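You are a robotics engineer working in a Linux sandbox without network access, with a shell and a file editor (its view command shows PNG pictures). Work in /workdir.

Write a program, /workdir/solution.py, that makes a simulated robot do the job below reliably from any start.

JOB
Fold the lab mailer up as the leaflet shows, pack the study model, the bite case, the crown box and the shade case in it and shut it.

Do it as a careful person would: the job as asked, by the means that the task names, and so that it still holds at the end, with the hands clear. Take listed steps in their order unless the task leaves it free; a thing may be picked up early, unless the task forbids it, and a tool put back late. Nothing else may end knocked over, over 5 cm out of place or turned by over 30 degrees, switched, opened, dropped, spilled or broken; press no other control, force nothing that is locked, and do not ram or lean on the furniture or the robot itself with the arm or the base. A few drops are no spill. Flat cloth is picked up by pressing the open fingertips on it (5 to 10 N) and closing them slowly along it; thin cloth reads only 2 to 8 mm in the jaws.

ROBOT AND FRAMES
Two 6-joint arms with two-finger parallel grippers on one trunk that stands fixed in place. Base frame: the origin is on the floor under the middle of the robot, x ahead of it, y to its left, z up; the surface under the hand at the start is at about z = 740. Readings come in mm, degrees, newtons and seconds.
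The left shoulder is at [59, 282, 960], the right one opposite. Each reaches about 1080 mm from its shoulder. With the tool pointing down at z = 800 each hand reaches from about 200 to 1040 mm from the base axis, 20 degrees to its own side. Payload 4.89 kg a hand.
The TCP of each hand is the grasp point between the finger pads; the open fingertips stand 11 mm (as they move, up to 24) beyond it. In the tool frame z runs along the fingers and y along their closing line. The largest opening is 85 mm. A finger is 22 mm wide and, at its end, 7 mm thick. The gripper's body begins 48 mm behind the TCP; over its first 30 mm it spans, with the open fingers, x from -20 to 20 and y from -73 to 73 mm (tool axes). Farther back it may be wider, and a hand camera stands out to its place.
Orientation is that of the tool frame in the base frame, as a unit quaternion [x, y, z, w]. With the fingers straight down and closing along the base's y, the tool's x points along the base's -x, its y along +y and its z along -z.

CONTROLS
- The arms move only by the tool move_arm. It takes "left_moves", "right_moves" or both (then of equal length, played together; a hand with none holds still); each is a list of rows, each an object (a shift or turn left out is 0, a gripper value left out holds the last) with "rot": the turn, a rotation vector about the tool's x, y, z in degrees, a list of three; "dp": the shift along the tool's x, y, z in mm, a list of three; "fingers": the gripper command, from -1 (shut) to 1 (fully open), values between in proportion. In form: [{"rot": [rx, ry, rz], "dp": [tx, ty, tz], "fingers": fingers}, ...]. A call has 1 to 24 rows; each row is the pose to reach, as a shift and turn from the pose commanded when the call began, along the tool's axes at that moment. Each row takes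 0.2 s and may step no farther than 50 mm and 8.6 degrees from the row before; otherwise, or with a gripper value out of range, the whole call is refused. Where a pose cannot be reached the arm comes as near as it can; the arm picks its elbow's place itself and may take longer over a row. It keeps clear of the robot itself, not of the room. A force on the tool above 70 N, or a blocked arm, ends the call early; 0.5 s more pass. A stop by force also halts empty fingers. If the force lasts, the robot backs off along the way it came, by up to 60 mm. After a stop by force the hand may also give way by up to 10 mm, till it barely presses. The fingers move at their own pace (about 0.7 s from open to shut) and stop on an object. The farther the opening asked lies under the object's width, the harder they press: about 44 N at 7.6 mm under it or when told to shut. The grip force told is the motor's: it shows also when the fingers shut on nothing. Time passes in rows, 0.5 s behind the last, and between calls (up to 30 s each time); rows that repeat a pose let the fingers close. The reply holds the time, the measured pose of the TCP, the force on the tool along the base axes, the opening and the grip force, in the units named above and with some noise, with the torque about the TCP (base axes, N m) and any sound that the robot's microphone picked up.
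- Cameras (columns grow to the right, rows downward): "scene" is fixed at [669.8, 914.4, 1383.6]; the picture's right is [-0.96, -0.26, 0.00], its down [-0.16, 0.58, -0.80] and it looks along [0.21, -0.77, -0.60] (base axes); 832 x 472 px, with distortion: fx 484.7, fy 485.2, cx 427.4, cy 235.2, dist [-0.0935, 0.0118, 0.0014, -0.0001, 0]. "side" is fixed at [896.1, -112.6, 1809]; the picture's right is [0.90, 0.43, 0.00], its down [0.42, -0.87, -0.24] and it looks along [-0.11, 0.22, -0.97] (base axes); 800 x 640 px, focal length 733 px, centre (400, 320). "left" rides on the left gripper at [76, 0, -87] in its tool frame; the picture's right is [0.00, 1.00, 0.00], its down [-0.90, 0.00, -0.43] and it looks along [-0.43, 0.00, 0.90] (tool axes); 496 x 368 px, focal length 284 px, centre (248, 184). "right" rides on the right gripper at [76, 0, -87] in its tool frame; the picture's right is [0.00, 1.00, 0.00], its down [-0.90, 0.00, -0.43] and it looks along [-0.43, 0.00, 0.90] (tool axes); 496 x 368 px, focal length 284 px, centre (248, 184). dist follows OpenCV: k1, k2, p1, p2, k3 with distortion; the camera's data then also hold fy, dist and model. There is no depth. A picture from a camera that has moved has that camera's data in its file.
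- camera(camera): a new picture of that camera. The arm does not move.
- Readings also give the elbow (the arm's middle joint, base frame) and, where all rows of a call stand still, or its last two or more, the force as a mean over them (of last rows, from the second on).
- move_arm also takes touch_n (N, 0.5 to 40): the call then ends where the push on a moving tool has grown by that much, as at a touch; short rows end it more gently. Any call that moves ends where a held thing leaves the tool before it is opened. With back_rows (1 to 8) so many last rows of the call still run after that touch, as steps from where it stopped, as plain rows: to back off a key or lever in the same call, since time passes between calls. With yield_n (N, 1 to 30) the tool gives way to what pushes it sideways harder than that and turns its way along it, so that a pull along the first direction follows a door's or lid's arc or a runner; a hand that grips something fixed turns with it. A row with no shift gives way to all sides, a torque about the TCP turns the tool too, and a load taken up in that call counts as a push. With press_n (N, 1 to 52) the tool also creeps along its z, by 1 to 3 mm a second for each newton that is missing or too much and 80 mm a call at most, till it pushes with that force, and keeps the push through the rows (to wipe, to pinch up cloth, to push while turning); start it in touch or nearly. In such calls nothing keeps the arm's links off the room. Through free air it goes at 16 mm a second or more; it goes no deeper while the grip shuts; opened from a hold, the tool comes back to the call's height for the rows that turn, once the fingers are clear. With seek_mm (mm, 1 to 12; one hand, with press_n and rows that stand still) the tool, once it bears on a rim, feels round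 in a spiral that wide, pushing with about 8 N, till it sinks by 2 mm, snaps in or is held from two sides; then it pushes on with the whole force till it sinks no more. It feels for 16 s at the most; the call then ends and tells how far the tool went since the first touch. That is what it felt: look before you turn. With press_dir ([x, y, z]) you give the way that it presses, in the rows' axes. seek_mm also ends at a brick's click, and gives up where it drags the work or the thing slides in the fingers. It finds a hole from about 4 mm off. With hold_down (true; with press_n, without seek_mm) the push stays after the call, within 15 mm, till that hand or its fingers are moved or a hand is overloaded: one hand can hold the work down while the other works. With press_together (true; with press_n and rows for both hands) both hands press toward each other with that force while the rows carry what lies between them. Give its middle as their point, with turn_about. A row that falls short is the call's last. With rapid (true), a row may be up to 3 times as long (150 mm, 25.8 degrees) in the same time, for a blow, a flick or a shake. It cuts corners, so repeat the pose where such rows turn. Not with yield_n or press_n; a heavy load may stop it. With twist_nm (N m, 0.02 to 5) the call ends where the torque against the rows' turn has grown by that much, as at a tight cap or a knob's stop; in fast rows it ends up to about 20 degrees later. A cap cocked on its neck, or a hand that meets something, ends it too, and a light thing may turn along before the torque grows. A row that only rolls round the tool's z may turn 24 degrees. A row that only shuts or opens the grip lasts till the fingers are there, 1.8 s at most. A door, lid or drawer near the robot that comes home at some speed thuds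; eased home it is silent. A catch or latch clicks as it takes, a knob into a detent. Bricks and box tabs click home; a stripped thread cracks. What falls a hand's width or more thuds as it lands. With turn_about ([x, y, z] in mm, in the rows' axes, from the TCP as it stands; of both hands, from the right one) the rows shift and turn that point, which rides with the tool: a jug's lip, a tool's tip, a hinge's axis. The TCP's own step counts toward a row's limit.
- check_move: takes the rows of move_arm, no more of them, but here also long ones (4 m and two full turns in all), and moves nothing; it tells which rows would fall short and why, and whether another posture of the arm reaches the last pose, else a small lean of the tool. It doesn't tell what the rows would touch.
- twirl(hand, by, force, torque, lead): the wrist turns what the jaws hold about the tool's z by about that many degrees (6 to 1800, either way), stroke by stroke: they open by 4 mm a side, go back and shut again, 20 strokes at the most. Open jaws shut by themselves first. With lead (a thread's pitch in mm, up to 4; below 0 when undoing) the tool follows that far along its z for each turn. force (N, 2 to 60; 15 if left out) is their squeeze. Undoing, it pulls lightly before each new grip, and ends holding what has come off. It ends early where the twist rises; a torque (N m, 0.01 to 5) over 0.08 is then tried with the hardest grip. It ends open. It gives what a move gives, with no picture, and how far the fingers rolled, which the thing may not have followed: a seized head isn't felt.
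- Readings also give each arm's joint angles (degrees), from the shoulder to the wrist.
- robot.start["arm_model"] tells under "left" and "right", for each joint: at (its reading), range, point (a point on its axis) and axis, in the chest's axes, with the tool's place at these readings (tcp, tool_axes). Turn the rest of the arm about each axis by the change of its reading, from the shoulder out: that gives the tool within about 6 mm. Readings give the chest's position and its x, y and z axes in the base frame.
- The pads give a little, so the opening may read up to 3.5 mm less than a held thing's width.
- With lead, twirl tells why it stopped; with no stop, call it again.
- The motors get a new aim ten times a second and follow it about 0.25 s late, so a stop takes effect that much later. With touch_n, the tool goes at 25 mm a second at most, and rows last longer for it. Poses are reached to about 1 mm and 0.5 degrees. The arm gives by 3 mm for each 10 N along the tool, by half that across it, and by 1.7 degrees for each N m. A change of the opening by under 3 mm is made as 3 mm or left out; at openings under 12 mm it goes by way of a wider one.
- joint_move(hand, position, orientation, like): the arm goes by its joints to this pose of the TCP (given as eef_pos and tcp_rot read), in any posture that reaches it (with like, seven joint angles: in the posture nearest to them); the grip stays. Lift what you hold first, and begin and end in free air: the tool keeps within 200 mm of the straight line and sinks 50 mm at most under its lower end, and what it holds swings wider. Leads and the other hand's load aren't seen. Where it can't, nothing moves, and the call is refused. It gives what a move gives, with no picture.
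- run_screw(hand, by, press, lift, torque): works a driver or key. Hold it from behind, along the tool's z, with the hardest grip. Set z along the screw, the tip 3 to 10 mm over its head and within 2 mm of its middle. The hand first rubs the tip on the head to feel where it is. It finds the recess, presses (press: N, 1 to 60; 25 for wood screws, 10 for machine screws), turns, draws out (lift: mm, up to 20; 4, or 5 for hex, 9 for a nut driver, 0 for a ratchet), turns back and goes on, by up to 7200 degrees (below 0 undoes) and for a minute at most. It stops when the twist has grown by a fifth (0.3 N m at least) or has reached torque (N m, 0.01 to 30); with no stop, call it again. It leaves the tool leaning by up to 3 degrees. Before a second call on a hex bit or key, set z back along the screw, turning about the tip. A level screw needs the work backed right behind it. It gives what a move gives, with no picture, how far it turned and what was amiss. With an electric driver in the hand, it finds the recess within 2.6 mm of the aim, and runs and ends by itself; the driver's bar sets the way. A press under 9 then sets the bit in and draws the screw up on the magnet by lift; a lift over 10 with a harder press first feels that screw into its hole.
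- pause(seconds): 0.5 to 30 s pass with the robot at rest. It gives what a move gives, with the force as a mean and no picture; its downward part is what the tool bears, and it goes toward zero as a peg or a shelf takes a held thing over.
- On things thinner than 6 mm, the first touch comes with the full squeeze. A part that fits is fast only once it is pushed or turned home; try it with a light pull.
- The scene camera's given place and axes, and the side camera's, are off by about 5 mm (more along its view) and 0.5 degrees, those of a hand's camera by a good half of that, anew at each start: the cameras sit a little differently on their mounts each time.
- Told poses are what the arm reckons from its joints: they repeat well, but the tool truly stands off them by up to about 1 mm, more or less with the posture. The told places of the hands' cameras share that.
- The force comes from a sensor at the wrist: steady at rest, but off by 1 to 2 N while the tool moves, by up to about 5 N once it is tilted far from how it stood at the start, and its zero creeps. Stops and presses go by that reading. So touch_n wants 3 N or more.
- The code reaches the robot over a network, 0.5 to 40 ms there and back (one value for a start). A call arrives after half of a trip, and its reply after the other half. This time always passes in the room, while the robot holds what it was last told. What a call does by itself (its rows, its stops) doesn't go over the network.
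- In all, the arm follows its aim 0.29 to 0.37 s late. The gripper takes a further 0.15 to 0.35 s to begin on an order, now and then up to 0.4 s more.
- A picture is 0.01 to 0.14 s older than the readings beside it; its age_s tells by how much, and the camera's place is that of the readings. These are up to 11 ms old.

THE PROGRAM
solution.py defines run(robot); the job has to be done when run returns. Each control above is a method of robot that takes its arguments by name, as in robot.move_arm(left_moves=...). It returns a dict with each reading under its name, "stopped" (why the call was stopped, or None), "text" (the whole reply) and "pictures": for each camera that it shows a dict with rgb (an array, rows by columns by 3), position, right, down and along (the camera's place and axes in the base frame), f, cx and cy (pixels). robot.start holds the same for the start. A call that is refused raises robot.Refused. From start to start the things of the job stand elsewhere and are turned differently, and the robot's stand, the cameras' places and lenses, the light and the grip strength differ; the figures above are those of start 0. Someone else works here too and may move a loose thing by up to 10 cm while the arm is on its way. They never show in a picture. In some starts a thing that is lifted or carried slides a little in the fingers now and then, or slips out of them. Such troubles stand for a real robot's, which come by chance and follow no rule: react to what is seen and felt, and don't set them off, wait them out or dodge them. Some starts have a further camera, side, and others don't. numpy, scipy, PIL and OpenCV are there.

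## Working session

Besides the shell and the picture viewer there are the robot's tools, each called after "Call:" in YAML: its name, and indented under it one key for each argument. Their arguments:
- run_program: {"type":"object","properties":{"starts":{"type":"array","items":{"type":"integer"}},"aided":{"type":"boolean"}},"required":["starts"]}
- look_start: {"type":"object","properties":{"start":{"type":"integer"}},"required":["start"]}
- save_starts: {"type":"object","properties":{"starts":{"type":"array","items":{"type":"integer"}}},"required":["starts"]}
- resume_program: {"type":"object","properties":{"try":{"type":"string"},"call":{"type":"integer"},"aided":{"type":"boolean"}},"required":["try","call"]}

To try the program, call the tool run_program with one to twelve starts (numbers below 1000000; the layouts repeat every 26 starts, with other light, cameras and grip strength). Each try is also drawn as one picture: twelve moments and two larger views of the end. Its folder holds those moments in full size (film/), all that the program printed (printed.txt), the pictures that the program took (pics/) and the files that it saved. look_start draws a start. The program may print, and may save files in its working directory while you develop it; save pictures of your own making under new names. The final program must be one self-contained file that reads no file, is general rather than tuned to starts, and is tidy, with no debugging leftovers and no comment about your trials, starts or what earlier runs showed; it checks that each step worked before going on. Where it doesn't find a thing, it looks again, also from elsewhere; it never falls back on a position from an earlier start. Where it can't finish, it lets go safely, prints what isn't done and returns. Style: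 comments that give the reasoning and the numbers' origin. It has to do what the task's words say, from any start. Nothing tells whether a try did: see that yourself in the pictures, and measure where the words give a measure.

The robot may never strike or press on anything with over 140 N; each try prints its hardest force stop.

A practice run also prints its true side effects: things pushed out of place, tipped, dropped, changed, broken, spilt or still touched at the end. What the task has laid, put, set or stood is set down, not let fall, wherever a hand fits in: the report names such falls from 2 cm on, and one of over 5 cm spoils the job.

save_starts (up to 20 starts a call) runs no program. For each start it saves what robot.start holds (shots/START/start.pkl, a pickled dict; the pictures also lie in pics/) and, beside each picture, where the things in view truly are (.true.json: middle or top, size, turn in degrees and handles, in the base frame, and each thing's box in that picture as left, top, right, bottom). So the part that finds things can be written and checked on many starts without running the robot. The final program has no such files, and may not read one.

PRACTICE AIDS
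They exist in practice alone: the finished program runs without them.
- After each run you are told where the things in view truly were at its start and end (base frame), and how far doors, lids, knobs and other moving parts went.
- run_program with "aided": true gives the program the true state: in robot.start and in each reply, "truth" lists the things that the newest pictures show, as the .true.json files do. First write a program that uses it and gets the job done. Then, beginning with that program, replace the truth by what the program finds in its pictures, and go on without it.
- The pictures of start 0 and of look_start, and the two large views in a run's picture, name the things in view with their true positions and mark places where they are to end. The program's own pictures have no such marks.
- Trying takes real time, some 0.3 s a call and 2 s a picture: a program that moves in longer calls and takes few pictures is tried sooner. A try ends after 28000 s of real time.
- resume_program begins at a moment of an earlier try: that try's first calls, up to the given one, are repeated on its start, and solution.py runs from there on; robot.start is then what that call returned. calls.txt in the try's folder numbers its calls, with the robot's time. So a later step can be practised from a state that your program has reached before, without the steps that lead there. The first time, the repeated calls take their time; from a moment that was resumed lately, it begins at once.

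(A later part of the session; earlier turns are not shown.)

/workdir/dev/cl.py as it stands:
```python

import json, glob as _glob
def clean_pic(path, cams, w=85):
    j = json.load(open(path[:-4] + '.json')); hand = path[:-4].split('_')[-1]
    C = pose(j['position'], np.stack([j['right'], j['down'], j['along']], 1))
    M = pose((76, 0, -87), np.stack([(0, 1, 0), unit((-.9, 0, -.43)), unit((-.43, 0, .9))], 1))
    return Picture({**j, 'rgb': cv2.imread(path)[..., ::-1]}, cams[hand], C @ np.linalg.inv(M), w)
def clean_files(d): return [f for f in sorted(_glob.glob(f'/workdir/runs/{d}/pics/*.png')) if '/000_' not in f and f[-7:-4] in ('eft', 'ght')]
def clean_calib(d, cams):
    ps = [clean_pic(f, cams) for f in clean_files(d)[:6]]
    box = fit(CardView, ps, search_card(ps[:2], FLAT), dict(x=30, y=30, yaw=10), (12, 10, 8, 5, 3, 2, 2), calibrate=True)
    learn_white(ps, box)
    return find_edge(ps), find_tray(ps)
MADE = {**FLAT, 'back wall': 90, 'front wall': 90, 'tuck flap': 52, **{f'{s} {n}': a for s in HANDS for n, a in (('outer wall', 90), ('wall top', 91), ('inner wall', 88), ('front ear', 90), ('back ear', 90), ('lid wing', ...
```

```bash
cd /workdir && cat mk.sh && wc -l src/* && cat /tmp/b.py && grep -n "def \|^class " src/*.py
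```

```text
#!/bin/bash
cd /workdir; (cat src/*.py; for f in "$@"; do cat dev/$f.py; done) > solution.py; python -m py_compile solution.py
  243 src/a_geo.py
  396 src/b_see.py
  143 src/c_rig.py
  116 src/d_slide.py
  353 src/e_fold.py
  123 src/f_grip.py
  295 src/g_job.py
 1669 total
exec(open('/workdir/dev/final_054.txt').read()); exec(open('/workdir/dev/cl.py').read())
np.set_printoptions(precision=2, suppress=True, linewidth=200)
d='055_start162'; cams={h:Camera() for h in HANDS}
clean_calib(d,cams)
P=lambda n,w=85: clean_pic(_glob.glob(f'/workdir/runs/{d}/pics/{n:03d}_*.png')[0],cams,w)
M = pose((76, 0, -87), np.stack([(0, 1, 0), unit((-.9, 0, -.43)), unit((-.43, 0, .9))], 1))
st={**FLAT,'x':655,'y':260,'yaw':-90}
def sv(n,upd,least):
    global st
    st={**st,**upd}
    for search in (False,True):
        s2=measure_mailer([P(n)],st,least,search); q=score(CardView,[P(n)],s2)
        if q>.67: st=s2;break
    print(n,search,round(q,2),place_of(st),' '.join(f"{''.join(w[0] for w in k.split())}={v:.0f}" for k,v in st.items() if k not in POSE))
sv(94,{'back wall':83},{'back wall':76})
sv(115,{'front wall':84},{'back wall':76,'front wall':76})
sv(130,{'x':637},{})
for s,n in ((1,153),(-1,174)):
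    ears = [f"{SIDE[s]} {wall} ear" for wall in ("back", "front")]
    sv(n,dict.fromkeys(ears, 92), {"back wall": 60, "front wall": 60, **dict.fromkeys(ears, 85)})
for side,n in (('left',210),('right',237)):
    sv(n,{"back wall": 89.5, "front wall": 89.5, f"{side} back ear": 90, f"{side} front ear": 90,f"{side} outer wall": 90, f"{side} wall top": 91, f"{side} inner wall": 88},{"back wall": 80, "front wall": 80})
sv(252,{},{})
q,seen=search_thing(P(258),'study model',TABLE+6,620,st)
src,grasp=grasp_for(THINGS['study model'],seen)
print((lying(place_of(st))@shift(grasp,[0,-15,81]))[:3,3], score(CardView,[P(270,56)],st,5))
sv(283,{},{})
print(score(CardView,[P(300,56)],st,5))
for n in (266,270,283): print(n,(P(n).told@np.linalg.inv(M))[:3,3])
print((src@grasp)[:3,3])
print(open('/workdir/runs/055_start162/pics/270_right.json').read())
src/a_geo.py:24:class Trouble(Exception):
src/a_geo.py:30:def cos(a):
src/a_geo.py:34:def sin(a):
src/a_geo.py:38:def unit(v):
src/a_geo.py:43:def wrap(a, period=360):
src/a_geo.py:47:def span(a, b, step):
src/a_geo.py:51:def turn(axis, a):
src/a_geo.py:55:def pose(p, R=np.eye(3)):
src/a_geo.py:61:def shift(T, d):
src/a_geo.py:65:def apply(T, points):
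src/a_geo.py:69:def lying(p, z=TABLE):
src/a_geo.py:74:def axes(z, x):
src/a_geo.py:81:def apart(A, B):
src/a_geo.py:87:def between(A, B, t):
src/a_geo.py:92:def sides(polygon):
src/a_geo.py:97:def dots(a, b, step):
src/a_geo.py:103:def reach(opening):
src/a_geo.py:118:def cut_blank():
src/a_geo.py:120:    def rect(x0, x1, y0, y1):
src/a_geo.py:152:def inside(outline, points):
src/a_geo.py:157:def rim_marks():
src/a_geo.py:177:def panel_frames(state):
src/a_geo.py:186:def behind_card(frames, eye, points):
src/a_geo.py:199:def case_shape(length, width, height):
src/a_geo.py:206:def model_shape():
src/a_geo.py:214:class Thing:
src/a_geo.py:223:    def __init__(self, size, colour, period, spot, grip, slant, shape=None):
src/a_geo.py:228:    def on_side(self):
src/b_see.py:5:class Camera:
src/b_see.py:8:    def __init__(self):
src/b_see.py:13:class Picture:
src/b_see.py:14:    def __init__(self, shot, camera, tool, opening):
src/b_see.py:32:    def rgb(self):
src/b_see.py:38:    def frame(self):
src/b_see.py:41:    def project(self, points):
src/b_see.py:46:    def shows(self, pixels):
src/b_see.py:49:    def unlike(self, colour):
src/b_see.py:58:def sample(image, pixels, outside=None):
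src/b_see.py:66:def each(frames, points):
src/b_see.py:70:class CardView:
src/b_see.py:78:    def __init__(self, picture, state):
src/b_see.py:104:    def pixels(self, state):
src/b_see.py:108:    def contrast(self, pixels):
src/b_see.py:117:        def dip(c):
src/b_see.py:127:def find_rims(view, state, radius):
src/b_see.py:142:def fit(View, pictures, state, doubt, radii=(8, 5, 3, 2, 2), calibrate=False, parts=None):
src/b_see.py:177:def agreement(View, pictures, state, radius=1.5):
src/b_see.py:187:def place_of(state):
src/b_see.py:191:def same_place(a, b):
src/b_see.py:195:def plan_grid(step, z, x=(420, 1250), y=(-520, 720)):
src/b_see.py:201:def plan(pictures, feature, grid):
src/b_see.py:212:def search_card(pictures, state, parts=range(len(PANELS))):
src/b_see.py:242:def learn_white(pictures, state):
src/b_see.py:250:def find_edge(pictures):
src/b_see.py:270:def find_tray(pictures):
src/b_see.py:284:class ThingView:
src/b_see.py:287:    def __init__(self, picture, state):
src/b_see.py:303:    def frame(state):
src/b_see.py:306:    def pixels(self, state):
src/b_see.py:310:    def contrast(self, pixels):
src/b_see.py:316:def score(View, pictures, state, radius=1.5):
src/b_see.py:321:def search_thing(pictures, name, z, edge, box):
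src/b_see.py:358:def family(name):
src/b_see.py:366:def sweep(pictures, state, name, angles):
src/b_see.py:368:    def bent(angle):
src/b_see.py:373:    def merit(guess):
src/b_see.py:380:def measure_mailer(pictures, state, worked, search):
src/c_rig.py:10:def tip(p, R, point=(0, 0, reach(0))):
src/c_rig.py:15:def spread(p, R, opening):
src/c_rig.py:20:def viewpoint(target, distance, yaw=0, pitch=0, off_axis=17):
src/c_rig.py:29:class Rig:
src/c_rig.py:32:    def __init__(self, robot):
src/c_rig.py:42:    def measured(self, hand):
src/c_rig.py:45:    def width(self, hand):
src/c_rig.py:48:    def holds(self, hand):
src/c_rig.py:51:    def at(self, hand):
src/c_rig.py:54:    def reachable(self, hand, T):
src/c_rig.py:62:    def rows(self, hand, path):
src/c_rig.py:74:    def play(self, paths, **options):
src/c_rig.py:98:    def go(self, ways, step=40, hold=0, **options):
src/c_rig.py:115:    def complete(self, waypoint, T, opening):
src/c_rig.py:120:    def feel(self, ways, step=5):
src/c_rig.py:125:    def press(self, hand, force, stay=True):
src/c_rig.py:132:    def wait(self, seconds):
src/c_rig.py:135:    def picture(self, hand):
src/c_rig.py:139:    def look(self, hand, T):
src/d_slide.py:16:def nook(name, s, play=0):
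src/d_slide.py:21:def placed(places, points):
src/d_slide.py:27:def plan_route(start, goal, edge, tray):
src/d_slide.py:33:    def over(excess):
src/d_slide.py:36:    def off_tray(z):
src/d_slide.py:40:    def rate(routes):
src/d_slide.py:78:def carry_blank(rig, confirm, places, cage):
src/d_slide.py:86:    def both(*steps):
src/d_slide.py:102:def drag_box(rig, confirm, box, goal):
src/e_fold.py:16:def hands(s):
src/e_fold.py:21:def from_side(s, pitch, lean=0):
src/e_fold.py:26:def from_front(pitch, yaw):
src/e_fold.py:31:def from_above(s, lean=0, tilt=0):
src/e_fold.py:36:def swing(a, flat, toward):
src/e_fold.py:41:def ride(point, normal, outward, depth, R):
src/e_fold.py:51:def standing(x, y, z, R):
src/e_fold.py:56:def hold_base(rig, hand, x, y, R):
src/e_fold.py:63:def behind_back_wall(a):
src/e_fold.py:71:def fold_back_wall(rig, confirm, edge):
src/e_fold.py:73:    def seesaw(a):
src/e_fold.py:94:def fold_front_wall(rig, confirm):
src/e_fold.py:95:    def behind(a):
src/e_fold.py:111:def fold_ear(rig, s, t):
src/e_fold.py:115:    def behind(a):
src/e_fold.py:130:def fold_ears(rig, confirm, s):
src/e_fold.py:140:def raise_walls(rig, start):
src/e_fold.py:144:    def on_ears(a, height, slack):
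src/e_fold.py:159:def roll_side(rig, confirm, s, box):
src/e_fold.py:163:    def under(a):
src/e_fold.py:171:    def one_jaw(which, point, pitch, opening):
src/e_fold.py:176:    def over(b):
src/e_fold.py:180:    def astride(z, opening, t=1):
src/e_fold.py:229:def on_lid(a, along):
src/e_fold.py:235:def on_tuck(a, t, along):
src/e_fold.py:241:def fold_wing(rig, s):
src/e_fold.py:243:    def front_jaw(x, y, opening):
src/e_fold.py:246:    def behind(a):
src/e_fold.py:257:def fold_lid_flaps(rig, confirm, box):
src/e_fold.py:261:    def behind(t):
src/e_fold.py:284:def ease_lid(rig, box):
src/e_fold.py:286:    def push(a):
src/e_fold.py:290:    def lift(a, offset=0):
src/e_fold.py:305:def tuck_in(rig):
src/e_fold.py:307:    def span_both(a, t, on_flap, on_top, slack=0):
src/e_fold.py:327:def shut_lid(rig, confirm, box):
src/e_fold.py:329:    def on_roll(x, z):
src/e_fold.py:333:    def back_jaw(a, height=0):
src/f_grip.py:8:def in_box(seen):
src/f_grip.py:13:def tilted(thing, a):
src/f_grip.py:19:def has_room(T, opening, box):
src/f_grip.py:30:def grasp_for(seen):
src/f_grip.py:49:def pick(rig, confirm, seen):
src/f_grip.py:67:def has_slid(gripped, now, seen):
src/f_grip.py:78:def set_down(rig, T):
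src/f_grip.py:90:def carry_thing(rig, confirm, seen, box):
src/g_job.py:10:class Job:
src/g_job.py:11:    def __init__(self, robot):
src/g_job.py:19:    def clear(self):
src/g_job.py:28:    def study_table(self):
src/g_job.py:58:    def survey(self, worked=(), hand="left", perhaps=None):
src/g_job.py:81:    def confirm(self, seen=None):
src/g_job.py:94:    def attempt(self, act, *args):
src/g_job.py:108:    def bring_to_edge(self):
src/g_job.py:127:    def move_box(self, depth, y, leeway):
src/g_job.py:138:    def fold(self, prepare, act, expected, least, latches=False):
src/g_job.py:160:    def flat_at_edge(self):
src/g_job.py:164:    def box_at_edge(self):
src/g_job.py:168:    def box_on_table(self):
src/g_job.py:172:    def fold_walls(self):
src/g_job.py:178:    def fold_all_ears(self):
src/g_job.py:185:    def roll_sides(self):
src/g_job.py:192:    def fold_flaps(self):
src/g_job.py:198:    def shut(self):
src/g_job.py:204:    def floor_under(self, seen):
src/g_job.py:209:    def near_box(self, seen):
src/g_job.py:213:    def study(self, seen, picture, upset):
src/g_job.py:224:    def find(self, name, first, upset=False):
src/g_job.py:241:    def pack(self, name):
src/g_job.py:259:    def let_go(self):
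src/g_job.py:269:    def steps(self):
src/g_job.py:279:def run(robot):
```

```bash
cd /workdir && cat src/b_see.py
```

```text
# -------------------------------------------------------------------- seeing

class Camera:
    """What is learnt about a hand camera: how it sits off its told place, and its white."""

    def __init__(self):
        self.error = np.zeros(6)
        self.white = None


class Picture:
    def __init__(self, shot, camera, tool, opening):
        self.camera = camera
        self.told = pose(shot["position"], np.stack([shot["right"], shot["down"], shot["along"]], 1))
        self.f = shot["f"]
        self.centre = np.array([shot["cx"], shot["cy"]]) - 0.5
        self.raw = cv2.GaussianBlur(shot["rgb"].astype("f4"), (0, 0), 0.7)
        self.maps = {}
        # The hand's own fingers, from pad to knuckle to body, with a margin for the camera's error.
        self.free = np.ones(self.raw.shape[:2], "u1")
        y, z = opening / 2, reach(opening)
        finger = [(13, y - 2, z + 2), (13, y + 10, z + 2), (13, y - 2, z - 38), (17, y + 30, z - 44),
                  (20, 73, -60), (20, y - 12, -48)]
        for s in (1, -1):
            corners = self.project(apply(tool, [(i * a, s * b, c) for a, b, c in finger for i in (1, -1)]))
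            cv2.fillConvexPoly(self.free, cv2.convexHull(corners.astype("i4")), 0)
        self.free = cv2.erode(self.free, np.ones((7, 7)), borderValue=0)

    @property
    def rgb(self):
        """Colours on a scale where the flat card is (1, 1, 1)."""
        white = self.camera.white
        return self.raw / np.float32(np.percentile(self.raw, 95) if white is None else white)

    @property
    def frame(self):
        return self.told @ pose(self.camera.error[:3], turn(self.camera.error[3:], 1))

    def project(self, points):
        T = self.frame
        q = (points - T[:3, 3]) @ T[:3, :3]
        return self.f * q[..., :2] / np.maximum(q[..., 2:], 1) + self.centre

    def shows(self, pixels):
        return sample(self.free, pixels, 0) > 0

    def unlike(self, colour):
        """How far each pixel lies from a colour in the plane of hue and saturation, which shade leaves alone."""
        if colour not in self.maps:
            rgb, (hue, low, high) = self.rgb, colour
            chroma = rgb @ np.exp(1j * np.radians(np.array([0, 120, 240]) - hue)) / (rgb.max(2) + 0.04)
            self.maps[colour] = abs(chroma - np.clip(chroma.real, low, high)).astype("f4")
        return self.maps[colour]


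def sample(image, pixels, outside=None):
    """The image's values at (column, row) positions."""
    grid = pixels.reshape(len(pixels), -1, 2).astype("f4")
    border = cv2.BORDER_REPLICATE if outside is None else cv2.BORDER_CONSTANT
    values = cv2.remap(image, grid, None, cv2.INTER_LINEAR, borderMode=border, borderValue=outside or 0)
    return values.reshape(pixels.shape[:-1] + image.shape[2:])


def each(frames, points):
    return np.einsum("nij,nj->ni", frames[:, :3, :3], points)


class CardView:
    """The mailer's rims that a picture should show in a given state, and how they look there.

    Faces that look up are lit and end in a step down in red. Upright faces are about as dark as
    the table, but their cut edge is a line of brown and black flutes: a valley in blue. Where glare
    or shade levels the brightness, card and flutes are still warmer in colour than their background.
    """

    def __init__(self, picture, state):
        self.picture, self.image = picture, picture.rgb
        frames, eye = panel_frames(state), picture.frame[:3, 3]
        T, is_cut = frames[RIM_PANEL], RIM_CREASE < 0
        place, out, face = each(T, RIM_PLACE) + T[:, :3, 3], each(T, RIM_NORMAL), T[:, :3, 2]
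        sight = unit(eye - place)
        facing = (face * sight).sum(1)
        lit = (np.sign(facing) * face[:, 2] > 0.6) & (abs(facing) > 0.25)
        # Where more card lies behind it, a lit face makes no step at a cut edge or a gentle bend.
        backed = behind_card(frames, eye, eye + 2 * (place + 5 * out - eye))
        lit &= ~(is_cut & backed)
        # A lit face is followed along its own rim, a cut edge along its middle. The outside of a
        # crease stands half a card beyond its axis.
        offset = HALF_CARD * ((np.sign(facing) * lit)[:, None] * UP + ~is_cut[:, None] * RIM_NORMAL)
        place += each(T, offset)
        pixel = picture.project(place)
        run = picture.project(place + np.cross(out, face)) - pixel
        across = unit(run[:, ::-1] * (1, -1) + 1e-9)
        across *= np.sign(((picture.project(place + out) - pixel) * across).sum(1, keepdims=True))
        band = 2 * HALF_CARD * abs(((picture.project(place + face) - pixel) * across).sum(1))
        bent = np.array([state[name] for name in PANELS])[RIM_CREASE] > np.where(backed, 60, 30)
        use = np.where(lit, is_cut | bent & (facing < 0), is_cut & ((out * sight).sum(1) > 0) & (band > 1.2))
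        use &= picture.shows(pixel) & (np.linalg.norm(run, axis=1) > 0.25) & ~behind_card(frames, eye, place)
        self.panel, self.local, self.lit = RIM_PANEL[use], (RIM_PLACE + offset)[use], lit[use]
        self.across, self.run, self.band = across[use], run[use], band[use]

    def pixels(self, state):
        T = panel_frames(state)[self.panel]
        return self.picture.project(each(T, self.local) + T[:, :3, 3])

    def contrast(self, pixels):
        """How much the picture looks like each mark's rim at these positions (marks x offsets x 2)."""
        gap = (np.where(self.lit, 0, self.band / 2) + 1.3)[:, None, None] * self.across[:, None]
        # Three samples along the rim even out the flutes, which are about 8 mm apart.
        inner, middle, outer = (sum(sample(self.image, pixels + k * gap + j * self.run[:, None]) / 3
                                    for j in (-2.7, 0, 2.7)) for k in (-1, 0, 1))
        red, blue = np.array([inner, middle, outer])[..., 0], np.array([inner, middle, outer])[..., 2]
        warmth = (red - blue) / (red + 0.1)

        def dip(c):
            return 0.75 * np.minimum(c[0], c[2]) + 0.25 * np.maximum(c[0], c[2]) - c[1]

        return np.where(self.lit[:, None], np.maximum((red[0] - red[2]) / (red[0] + 0.2), (warmth[0] - warmth[2]) / 2),
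                        np.maximum(dip(blue) / (dip(blue) + blue[1] + 0.2), dip(-warmth)))


CLEAR_RIM = 0.08  # A contrast that stands clear of the cameras' grain.


def find_rims(view, state, radius):
    """Per mark: its pixel, how far across it the rim is found, and how clearly (0 to 1)."""
    pixels = view.pixels(state)
    if not len(pixels):
        return pixels, np.zeros(0), np.zeros(0)
    offsets = np.arange(-radius - 0.5, radius + 0.6, 0.5)
    c = view.contrast(pixels[:, None] + offsets[:, None] * view.across[:, None])
    peak = (c[:, 1:-1] >= c[:, :-2]) & (c[:, 1:-1] > c[:, 2:])
    merit = peak * np.minimum(c[:, 1:-1], 3 * CLEAR_RIM) / (1 + (offsets[1:-1] / radius) ** 2)
    row, k = np.arange(len(c)), merit.argmax(1) + 1
    before, top, after = c[row, k - 1], c[row, k], c[row, k + 1]
    fine = np.clip(0.25 * (after - before) / np.maximum(2 * top - before - after, 1e-6), -0.25, 0.25)
    return pixels, offsets[k] + fine, peak[row, k - 1] * np.clip(top / CLEAR_RIM - 0.4, 0, 1)


def fit(View, pictures, state, doubt, radii=(8, 5, 3, 2, 2), calibrate=False, parts=None):
    """Refines the entries of state that doubt names (with their likely errors) until the model's
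    rims lie on the pictures'. With calibrate, the cameras' errors are refined along with them."""
    state = dict(state)
    unknown = [(state, key, state[key], doubt[key]) for key in doubt]
    if calibrate:
        # The mounts are off by about 3 mm, more along the view, and by 0.3 degrees.
        for camera in {picture.camera for picture in pictures}:
            unknown += [(camera.error, k, 0, s) for k, s in enumerate((4, 4, 8, 0.5, 0.5, 0.5))]
    for radius in radii:
        rows = [np.diag([1 / s for _, _, _, s in unknown])]
        misses = [np.array([(first - store[key]) / s for store, key, first, s in unknown])]
        for picture in pictures:
            view = View(picture, state)
            pixels, offset, clear = find_rims(view, state, radius)
            if parts is not None:
                clear *= np.isin(view.panel, parts)
            slopes = []
            for store, key, _, _ in unknown:
                store[key] += 0.01
                slopes.append(((view.pixels(state) - pixels) * view.across).sum(1) / 0.01)
                store[key] -= 0.01
            rows.append(np.transpose(slopes) * clear[:, None])
            misses.append(offset * clear)
        A, b, step = np.concatenate(rows), np.concatenate(misses), np.zeros(len(unknown))
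        # Least squares, reweighted so that marks that caught a wrong edge drop out.
        for scale in np.geomspace(radius, max(0.6, radius / 4), 6):
            weight = 1 / (1 + ((b - A @ step) / scale) ** 2)
            weight[:len(unknown)] = 1
            step = np.linalg.lstsq(A * weight[:, None], b * weight, rcond=None)[0]
        for (store, key, _, _), change in zip(unknown, step):
            store[key] += change
    return state


def agreement(View, pictures, state, radius=1.5):
    """Per mark in view: its part, and how well the pictures confirm it (0 to 1)."""
    views = [View(picture, state) for picture in pictures]
    return (np.concatenate([view.panel for view in views]),
            np.concatenate([find_rims(view, state, radius)[2] for view in views]))


POSE = ("x", "y", "yaw")


def place_of(state):
    return np.array([state[key] for key in POSE])


def same_place(a, b):
    return np.hypot(a["x"] - b["x"], a["y"] - b["y"]) < 4


def plan_grid(step, z, x=(420, 1250), y=(-520, 720)):
    """Points at height z all over the table, indexed [y, x]."""
    xs, ys = np.meshgrid(np.arange(*x, step), np.arange(*y, step))
    return np.dstack([xs, ys, np.full(xs.shape, z)])


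def plan(pictures, feature, grid):
    """The mean of a feature over the pictures that show each point of a grid, else NaN."""
    total, count = np.zeros((2, *grid.shape[:2]))
    for picture in pictures:
        pixels = picture.project(grid)
        seen = picture.shows(pixels)
        total += seen * sample(feature(picture), pixels)
        count += seen
    return np.where(count > 0, total / np.maximum(count, 1), np.nan)


def search_card(pictures, state, parts=range(len(PANELS))):
    """The mailer's likeliest place anywhere on the table, by the rims of those parts that still lie
    flat, or else by the tops of the rolled walls."""
    frames = panel_frames({**state, "x": 0, "y": 0, "yaw": 0})[RIM_PANEL]
    place, out = each(frames, RIM_PLACE) + frames[:, :3, 3], each(frames, RIM_NORMAL)
    use = (RIM_CREASE < 0) & (place[:, 2] < TABLE + 3) & (frames[:, 2, 2] > 0.9) & np.isin(RIM_PANEL, parts)
    if use.sum() < 20:
        use = np.isin(RIM_PANEL, [NUMBER[f"{side} wall top"] for side in HANDS]) & (frames[:, 2, 2] < -0.9)
    if not use.any():
        return state
    # The rims are correlated with the brightness slopes in a plan view; size holds all of that view.
    step, size = 3, (420, 280)
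    grid = plan_grid(step, place[use, 2].mean() + HALF_CARD)
    slopes = 0
    for picture in pictures:
        slope = np.nan_to_num(np.gradient(cv2.GaussianBlur(plan([picture], lambda p: p.rgb[..., 0], grid), (5, 5), 1)))
        slopes = slopes + slope[::-1] / (np.hypot(*slope) + 0.03)
    spectra = np.fft.rfft2([cv2.GaussianBlur(s / np.maximum(1, np.hypot(*slopes)), (0, 0), 1.2) for s in slopes], size)
    found = []
    # With the lid up, these rims look the same from either end, so the last known yaw decides.
    for yaw in state["yaw"] + (np.arange(-180, 180, 2) if state["back wall"] < 20 else np.arange(-60, 61, 2)):
        R = turn(UP, yaw)
        column, row, _ = np.round(place[use] @ R.T / step).astype(int).T
        stencil = np.zeros((2, *size))
        stencil[:, row, column] = -(out[use] @ R.T).T[:2]
        match = np.fft.irfft2((spectra * np.fft.rfft2(stencil).conj()).sum(0))[:grid.shape[0], :grid.shape[1]]
        found.append((match.max(), *grid.reshape(-1, 3)[match.argmax(), :2], yaw))
    return {**state, **dict(zip(POSE, max(found)[1:]))}


def learn_white(pictures, state):
    """The flat blank is the white that all colours are measured against."""
    spots = apply(lying(place_of(state)), [(x, y, 0) for x in range(-80, 81, 20) for y in range(-100, 261, 20)])
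    for camera in {picture.camera for picture in pictures}:
        seen = [(p, p.project(spots)) for p in pictures if p.camera is camera]
        camera.white = np.percentile(np.concatenate([sample(p.raw, at)[p.shows(at)] for p, at in seen]), 70, axis=0)


def find_edge(pictures):
    """x of the table's front edge, where the blue top gives way to the floor; None if not seen.

    From in front of the edge its blue face would pass for the top, so only looks from above count.
    """
    grid = plan_grid(1, TABLE, (450, 750), (-200, 600))[::4]
    steps = []
    for picture in pictures:
        blue = plan([picture], lambda p: (p.rgb[..., 2] - p.rgb[..., 0]) / (p.rgb[..., 2] + 0.1), grid)
        step = np.full(blue.shape, np.nan)
        step[:, 2:-2] = blue[:, 4:] - blue[:, :-4]
        steps.append(np.where(grid[..., 0] < picture.frame[0, 3], step, np.nan))
    steps = np.concatenate(steps).T
    rise = np.array([np.nanmedian(s) if np.isfinite(s).sum() > 40 else 0 for s in steps])
    return grid[0, rise.argmax(), 0] if rise.max() > 0.06 else None


YELLOW = (49, 0.4, 0.9)  # The tray has the study model's hue, but is more saturated.


def find_tray(pictures):
    """The tray's middle, yaw and half sizes, or None if it isn't wholly in view."""
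    step = 2
    grid = plan_grid(step, TABLE + 8, y=(-480, 720))
    yellow = (plan(pictures, lambda p: p.unlike(YELLOW), grid) < 0.09).astype("u1")
    outlines, _ = cv2.findContours(yellow, cv2.RETR_EXTERNAL, cv2.CHAIN_APPROX_SIMPLE)
    if not outlines:
        return None
    middle, size, yaw = cv2.minAreaRect(max(outlines, key=lambda o: cv2.contourArea(cv2.convexHull(o))))
    if min(size) * step < 135:
        return None
    return np.array([*(grid[0, 0, :2] + step * np.array(middle)), yaw, *(step * np.array(size) / 2)])


class ThingView:
    """The outline that a picture should show of a thing: its colour ends there."""

    def __init__(self, picture, state):
        thing = state["thing"]
        self.picture, self.image = picture, picture.unlike(thing.colour)
        corners = picture.project(apply(self.frame(state), thing.shape)).astype("f4")
        hull = cv2.convexHull(corners, returnPoints=False)[:, 0]
        hull = np.append(hull, hull[0])
        way = np.append(0, np.linalg.norm(np.diff(corners[hull], axis=0), axis=1).cumsum())
        self.local = np.transpose([np.interp(np.arange(60) * way[-1] / 60, way, c) for c in thing.shape[hull].T])
        pixel = picture.project(apply(self.frame(state), self.local))
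        across = unit((np.roll(pixel, 1, 0) - np.roll(pixel, -1, 0))[:, ::-1] * (1, -1) + 1e-9)
        across *= np.sign(((pixel - pixel.mean(0)) * across).sum(1, keepdims=True))
        use = picture.shows(pixel)
        use &= ~behind_card(panel_frames(state["box"]), picture.frame[:3, 3], apply(self.frame(state), self.local))
        self.local, self.across, self.panel = self.local[use], across[use], np.zeros(use.sum(), int)

    @staticmethod
    def frame(state):
        return lying(place_of(state), state["z"]) @ pose(0, turn((state["roll"], state["pitch"], 0), 1))

    def pixels(self, state):
        """Blur spreads a colour over the outline by a pixel or so; swell allows for that."""
        return self.picture.project(apply(self.frame(state), self.local)) + state["swell"] * self.across

    def contrast(self, pixels):
        gap = 1.5 * self.across[:, None]
        inner, outer = sample(self.image, pixels - gap), sample(self.image, pixels + gap)
        return outer - inner - np.maximum(0, inner - 0.25)


def score(View, pictures, state, radius=1.5):
    """The share of a model's marks that the pictures confirm; few marks in view count against it."""
    return (lambda clear: clear.sum() / (len(clear) + 5))(agreement(View, pictures, state, radius)[1])


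def search_thing(pictures, name, z, edge, box):
    """The best match for a thing that stands at height z anywhere on the table, with its score.

    More pictures than one also tell how it lies if it has fallen on the tray's rim or another thing.
    """
    thing, first, step = THINGS[name], pictures[:1], 2
    for picture in pictures:
        # The card's brown cut edges would pass for orange or plaster.
        rims = CardView(picture, box)
        for pixel in rims.pixels(box)[~rims.lit]:
            cv2.circle(picture.free, pixel.round().astype(int), 5, 0, -1)
    grid = plan_grid(step, z + thing.shape[:, 2].mean(), (edge, edge + 500), (-520, 620))
    like = np.nan_to_num(np.clip(1.3 - plan(first, lambda p: p.unlike(thing.colour), grid) / 0.1, 0, 1))
    # A blob of the thing's size that stands out from its surroundings.
    radius = np.sqrt(thing.size[0] * thing.size[1]) / 2 / step
    blob = cv2.GaussianBlur(like, (0, 0), 0.7 * radius) - 0.7 * cv2.GaussianBlur(like, (0, 0), 1.6 * radius)
    best = (0, None)
    for _ in range(3):
        row, column = np.unravel_index(blob.argmax(), blob.shape)
        if blob[row, column] < 0.06 or best[0] > 0.8:
            break
        cv2.circle(blob, (column, row), int(2 * radius), 0, -1)
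        x, y, _ = grid[row, column]
        # It counts as lying on its side only if that fits clearly better.
        for posture, handicap in ((thing, 0), (thing.on_side(), 0.1)):
            for yaw in range(0, posture.period, 30):
                state = dict(box=box, name=name, thing=posture, x=x, y=y, z=z, yaw=yaw, roll=0, pitch=0, swell=0)
                state = fit(ThingView, first, state, dict(x=10, y=10, yaw=40, swell=0.4), (8, 6, 5, 4, 3, 2))
                if pictures[1:]:
                    state = fit(ThingView, pictures, {**state, "swell": 0},
                                dict(x=10, y=10, z=10, yaw=10, roll=8, pitch=8, swell=0.4), (12, 8, 6, 4, 3, 2))
                best = max(best, (score(ThingView, pictures, state, 2) - handicap, state), key=lambda pair: pair[0])
            if best[0] > 0.85:
                break
    return best


def family(name):
    """Indices of a panel and of all that hang on it."""
    names = [name]
    for other, (parent, *_) in PANELS.items():
        names += [other] * (parent in names)
    return [NUMBER[n] for n in names]


def sweep(pictures, state, name, angles):
    """The angle of one crease at which its panels fit the pictures best."""
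    def bent(angle):
        # The tuck flap stands out as its crease holds it, until the lid takes it behind the front wall.
        flap = np.interp(angle, [TUCKED, TUCKED + 1, 90], [50, 103, 88]) if name == "lid" else state["tuck flap"]
        return {**state, "tuck flap": flap, name: angle}

    def merit(guess):
        panel, clear = agreement(CardView, pictures, guess, 2)
        return (clear[np.isin(panel, family(name))] - 0.3).sum()

    return max(map(bent, angles), key=merit)


def measure_mailer(pictures, state, worked, search):
    """The mailer's place from the panels that were left alone, then the angles of the creases that
    were worked, from the base outward. With search, the place in state is not trusted."""
    steady = [i for i in NUMBER.values() if not any(i in family(name) for name in worked)]
    if search:
        state = search_card(pictures, state, steady)
    state = fit(CardView, pictures, state, dict(x=10, y=10, yaw=4), (14, 10) * search + (8, 5, 3, 2), parts=steady)
    for name in worked:
        if name == "tuck flap" and state["lid"] > TUCKED:
            continue
        # The back wall carries the lid, whose end moves by 4 mm a degree.
        state = sweep(pictures, state, name, range(0, 125, 1 if name == "back wall" else 2))
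    doubt = {name: 4 if name in worked else 0.7 for name in PANELS if state[name] > 20}
    close = fit(CardView, pictures, state, {"x": 1, "y": 1, "yaw": 0.5, "lid": 1, **doubt}, (3, 2, 2))
    # A half-open lid hides most of the steady panels, so that they may give the place several mm off.
    loose = fit(CardView, pictures, state, {"x": 5, "y": 5, "yaw": 2, "lid": 1, **doubt})
    return loose if score(CardView, pictures, loose) > score(CardView, pictures, close) + 0.08 else close
```

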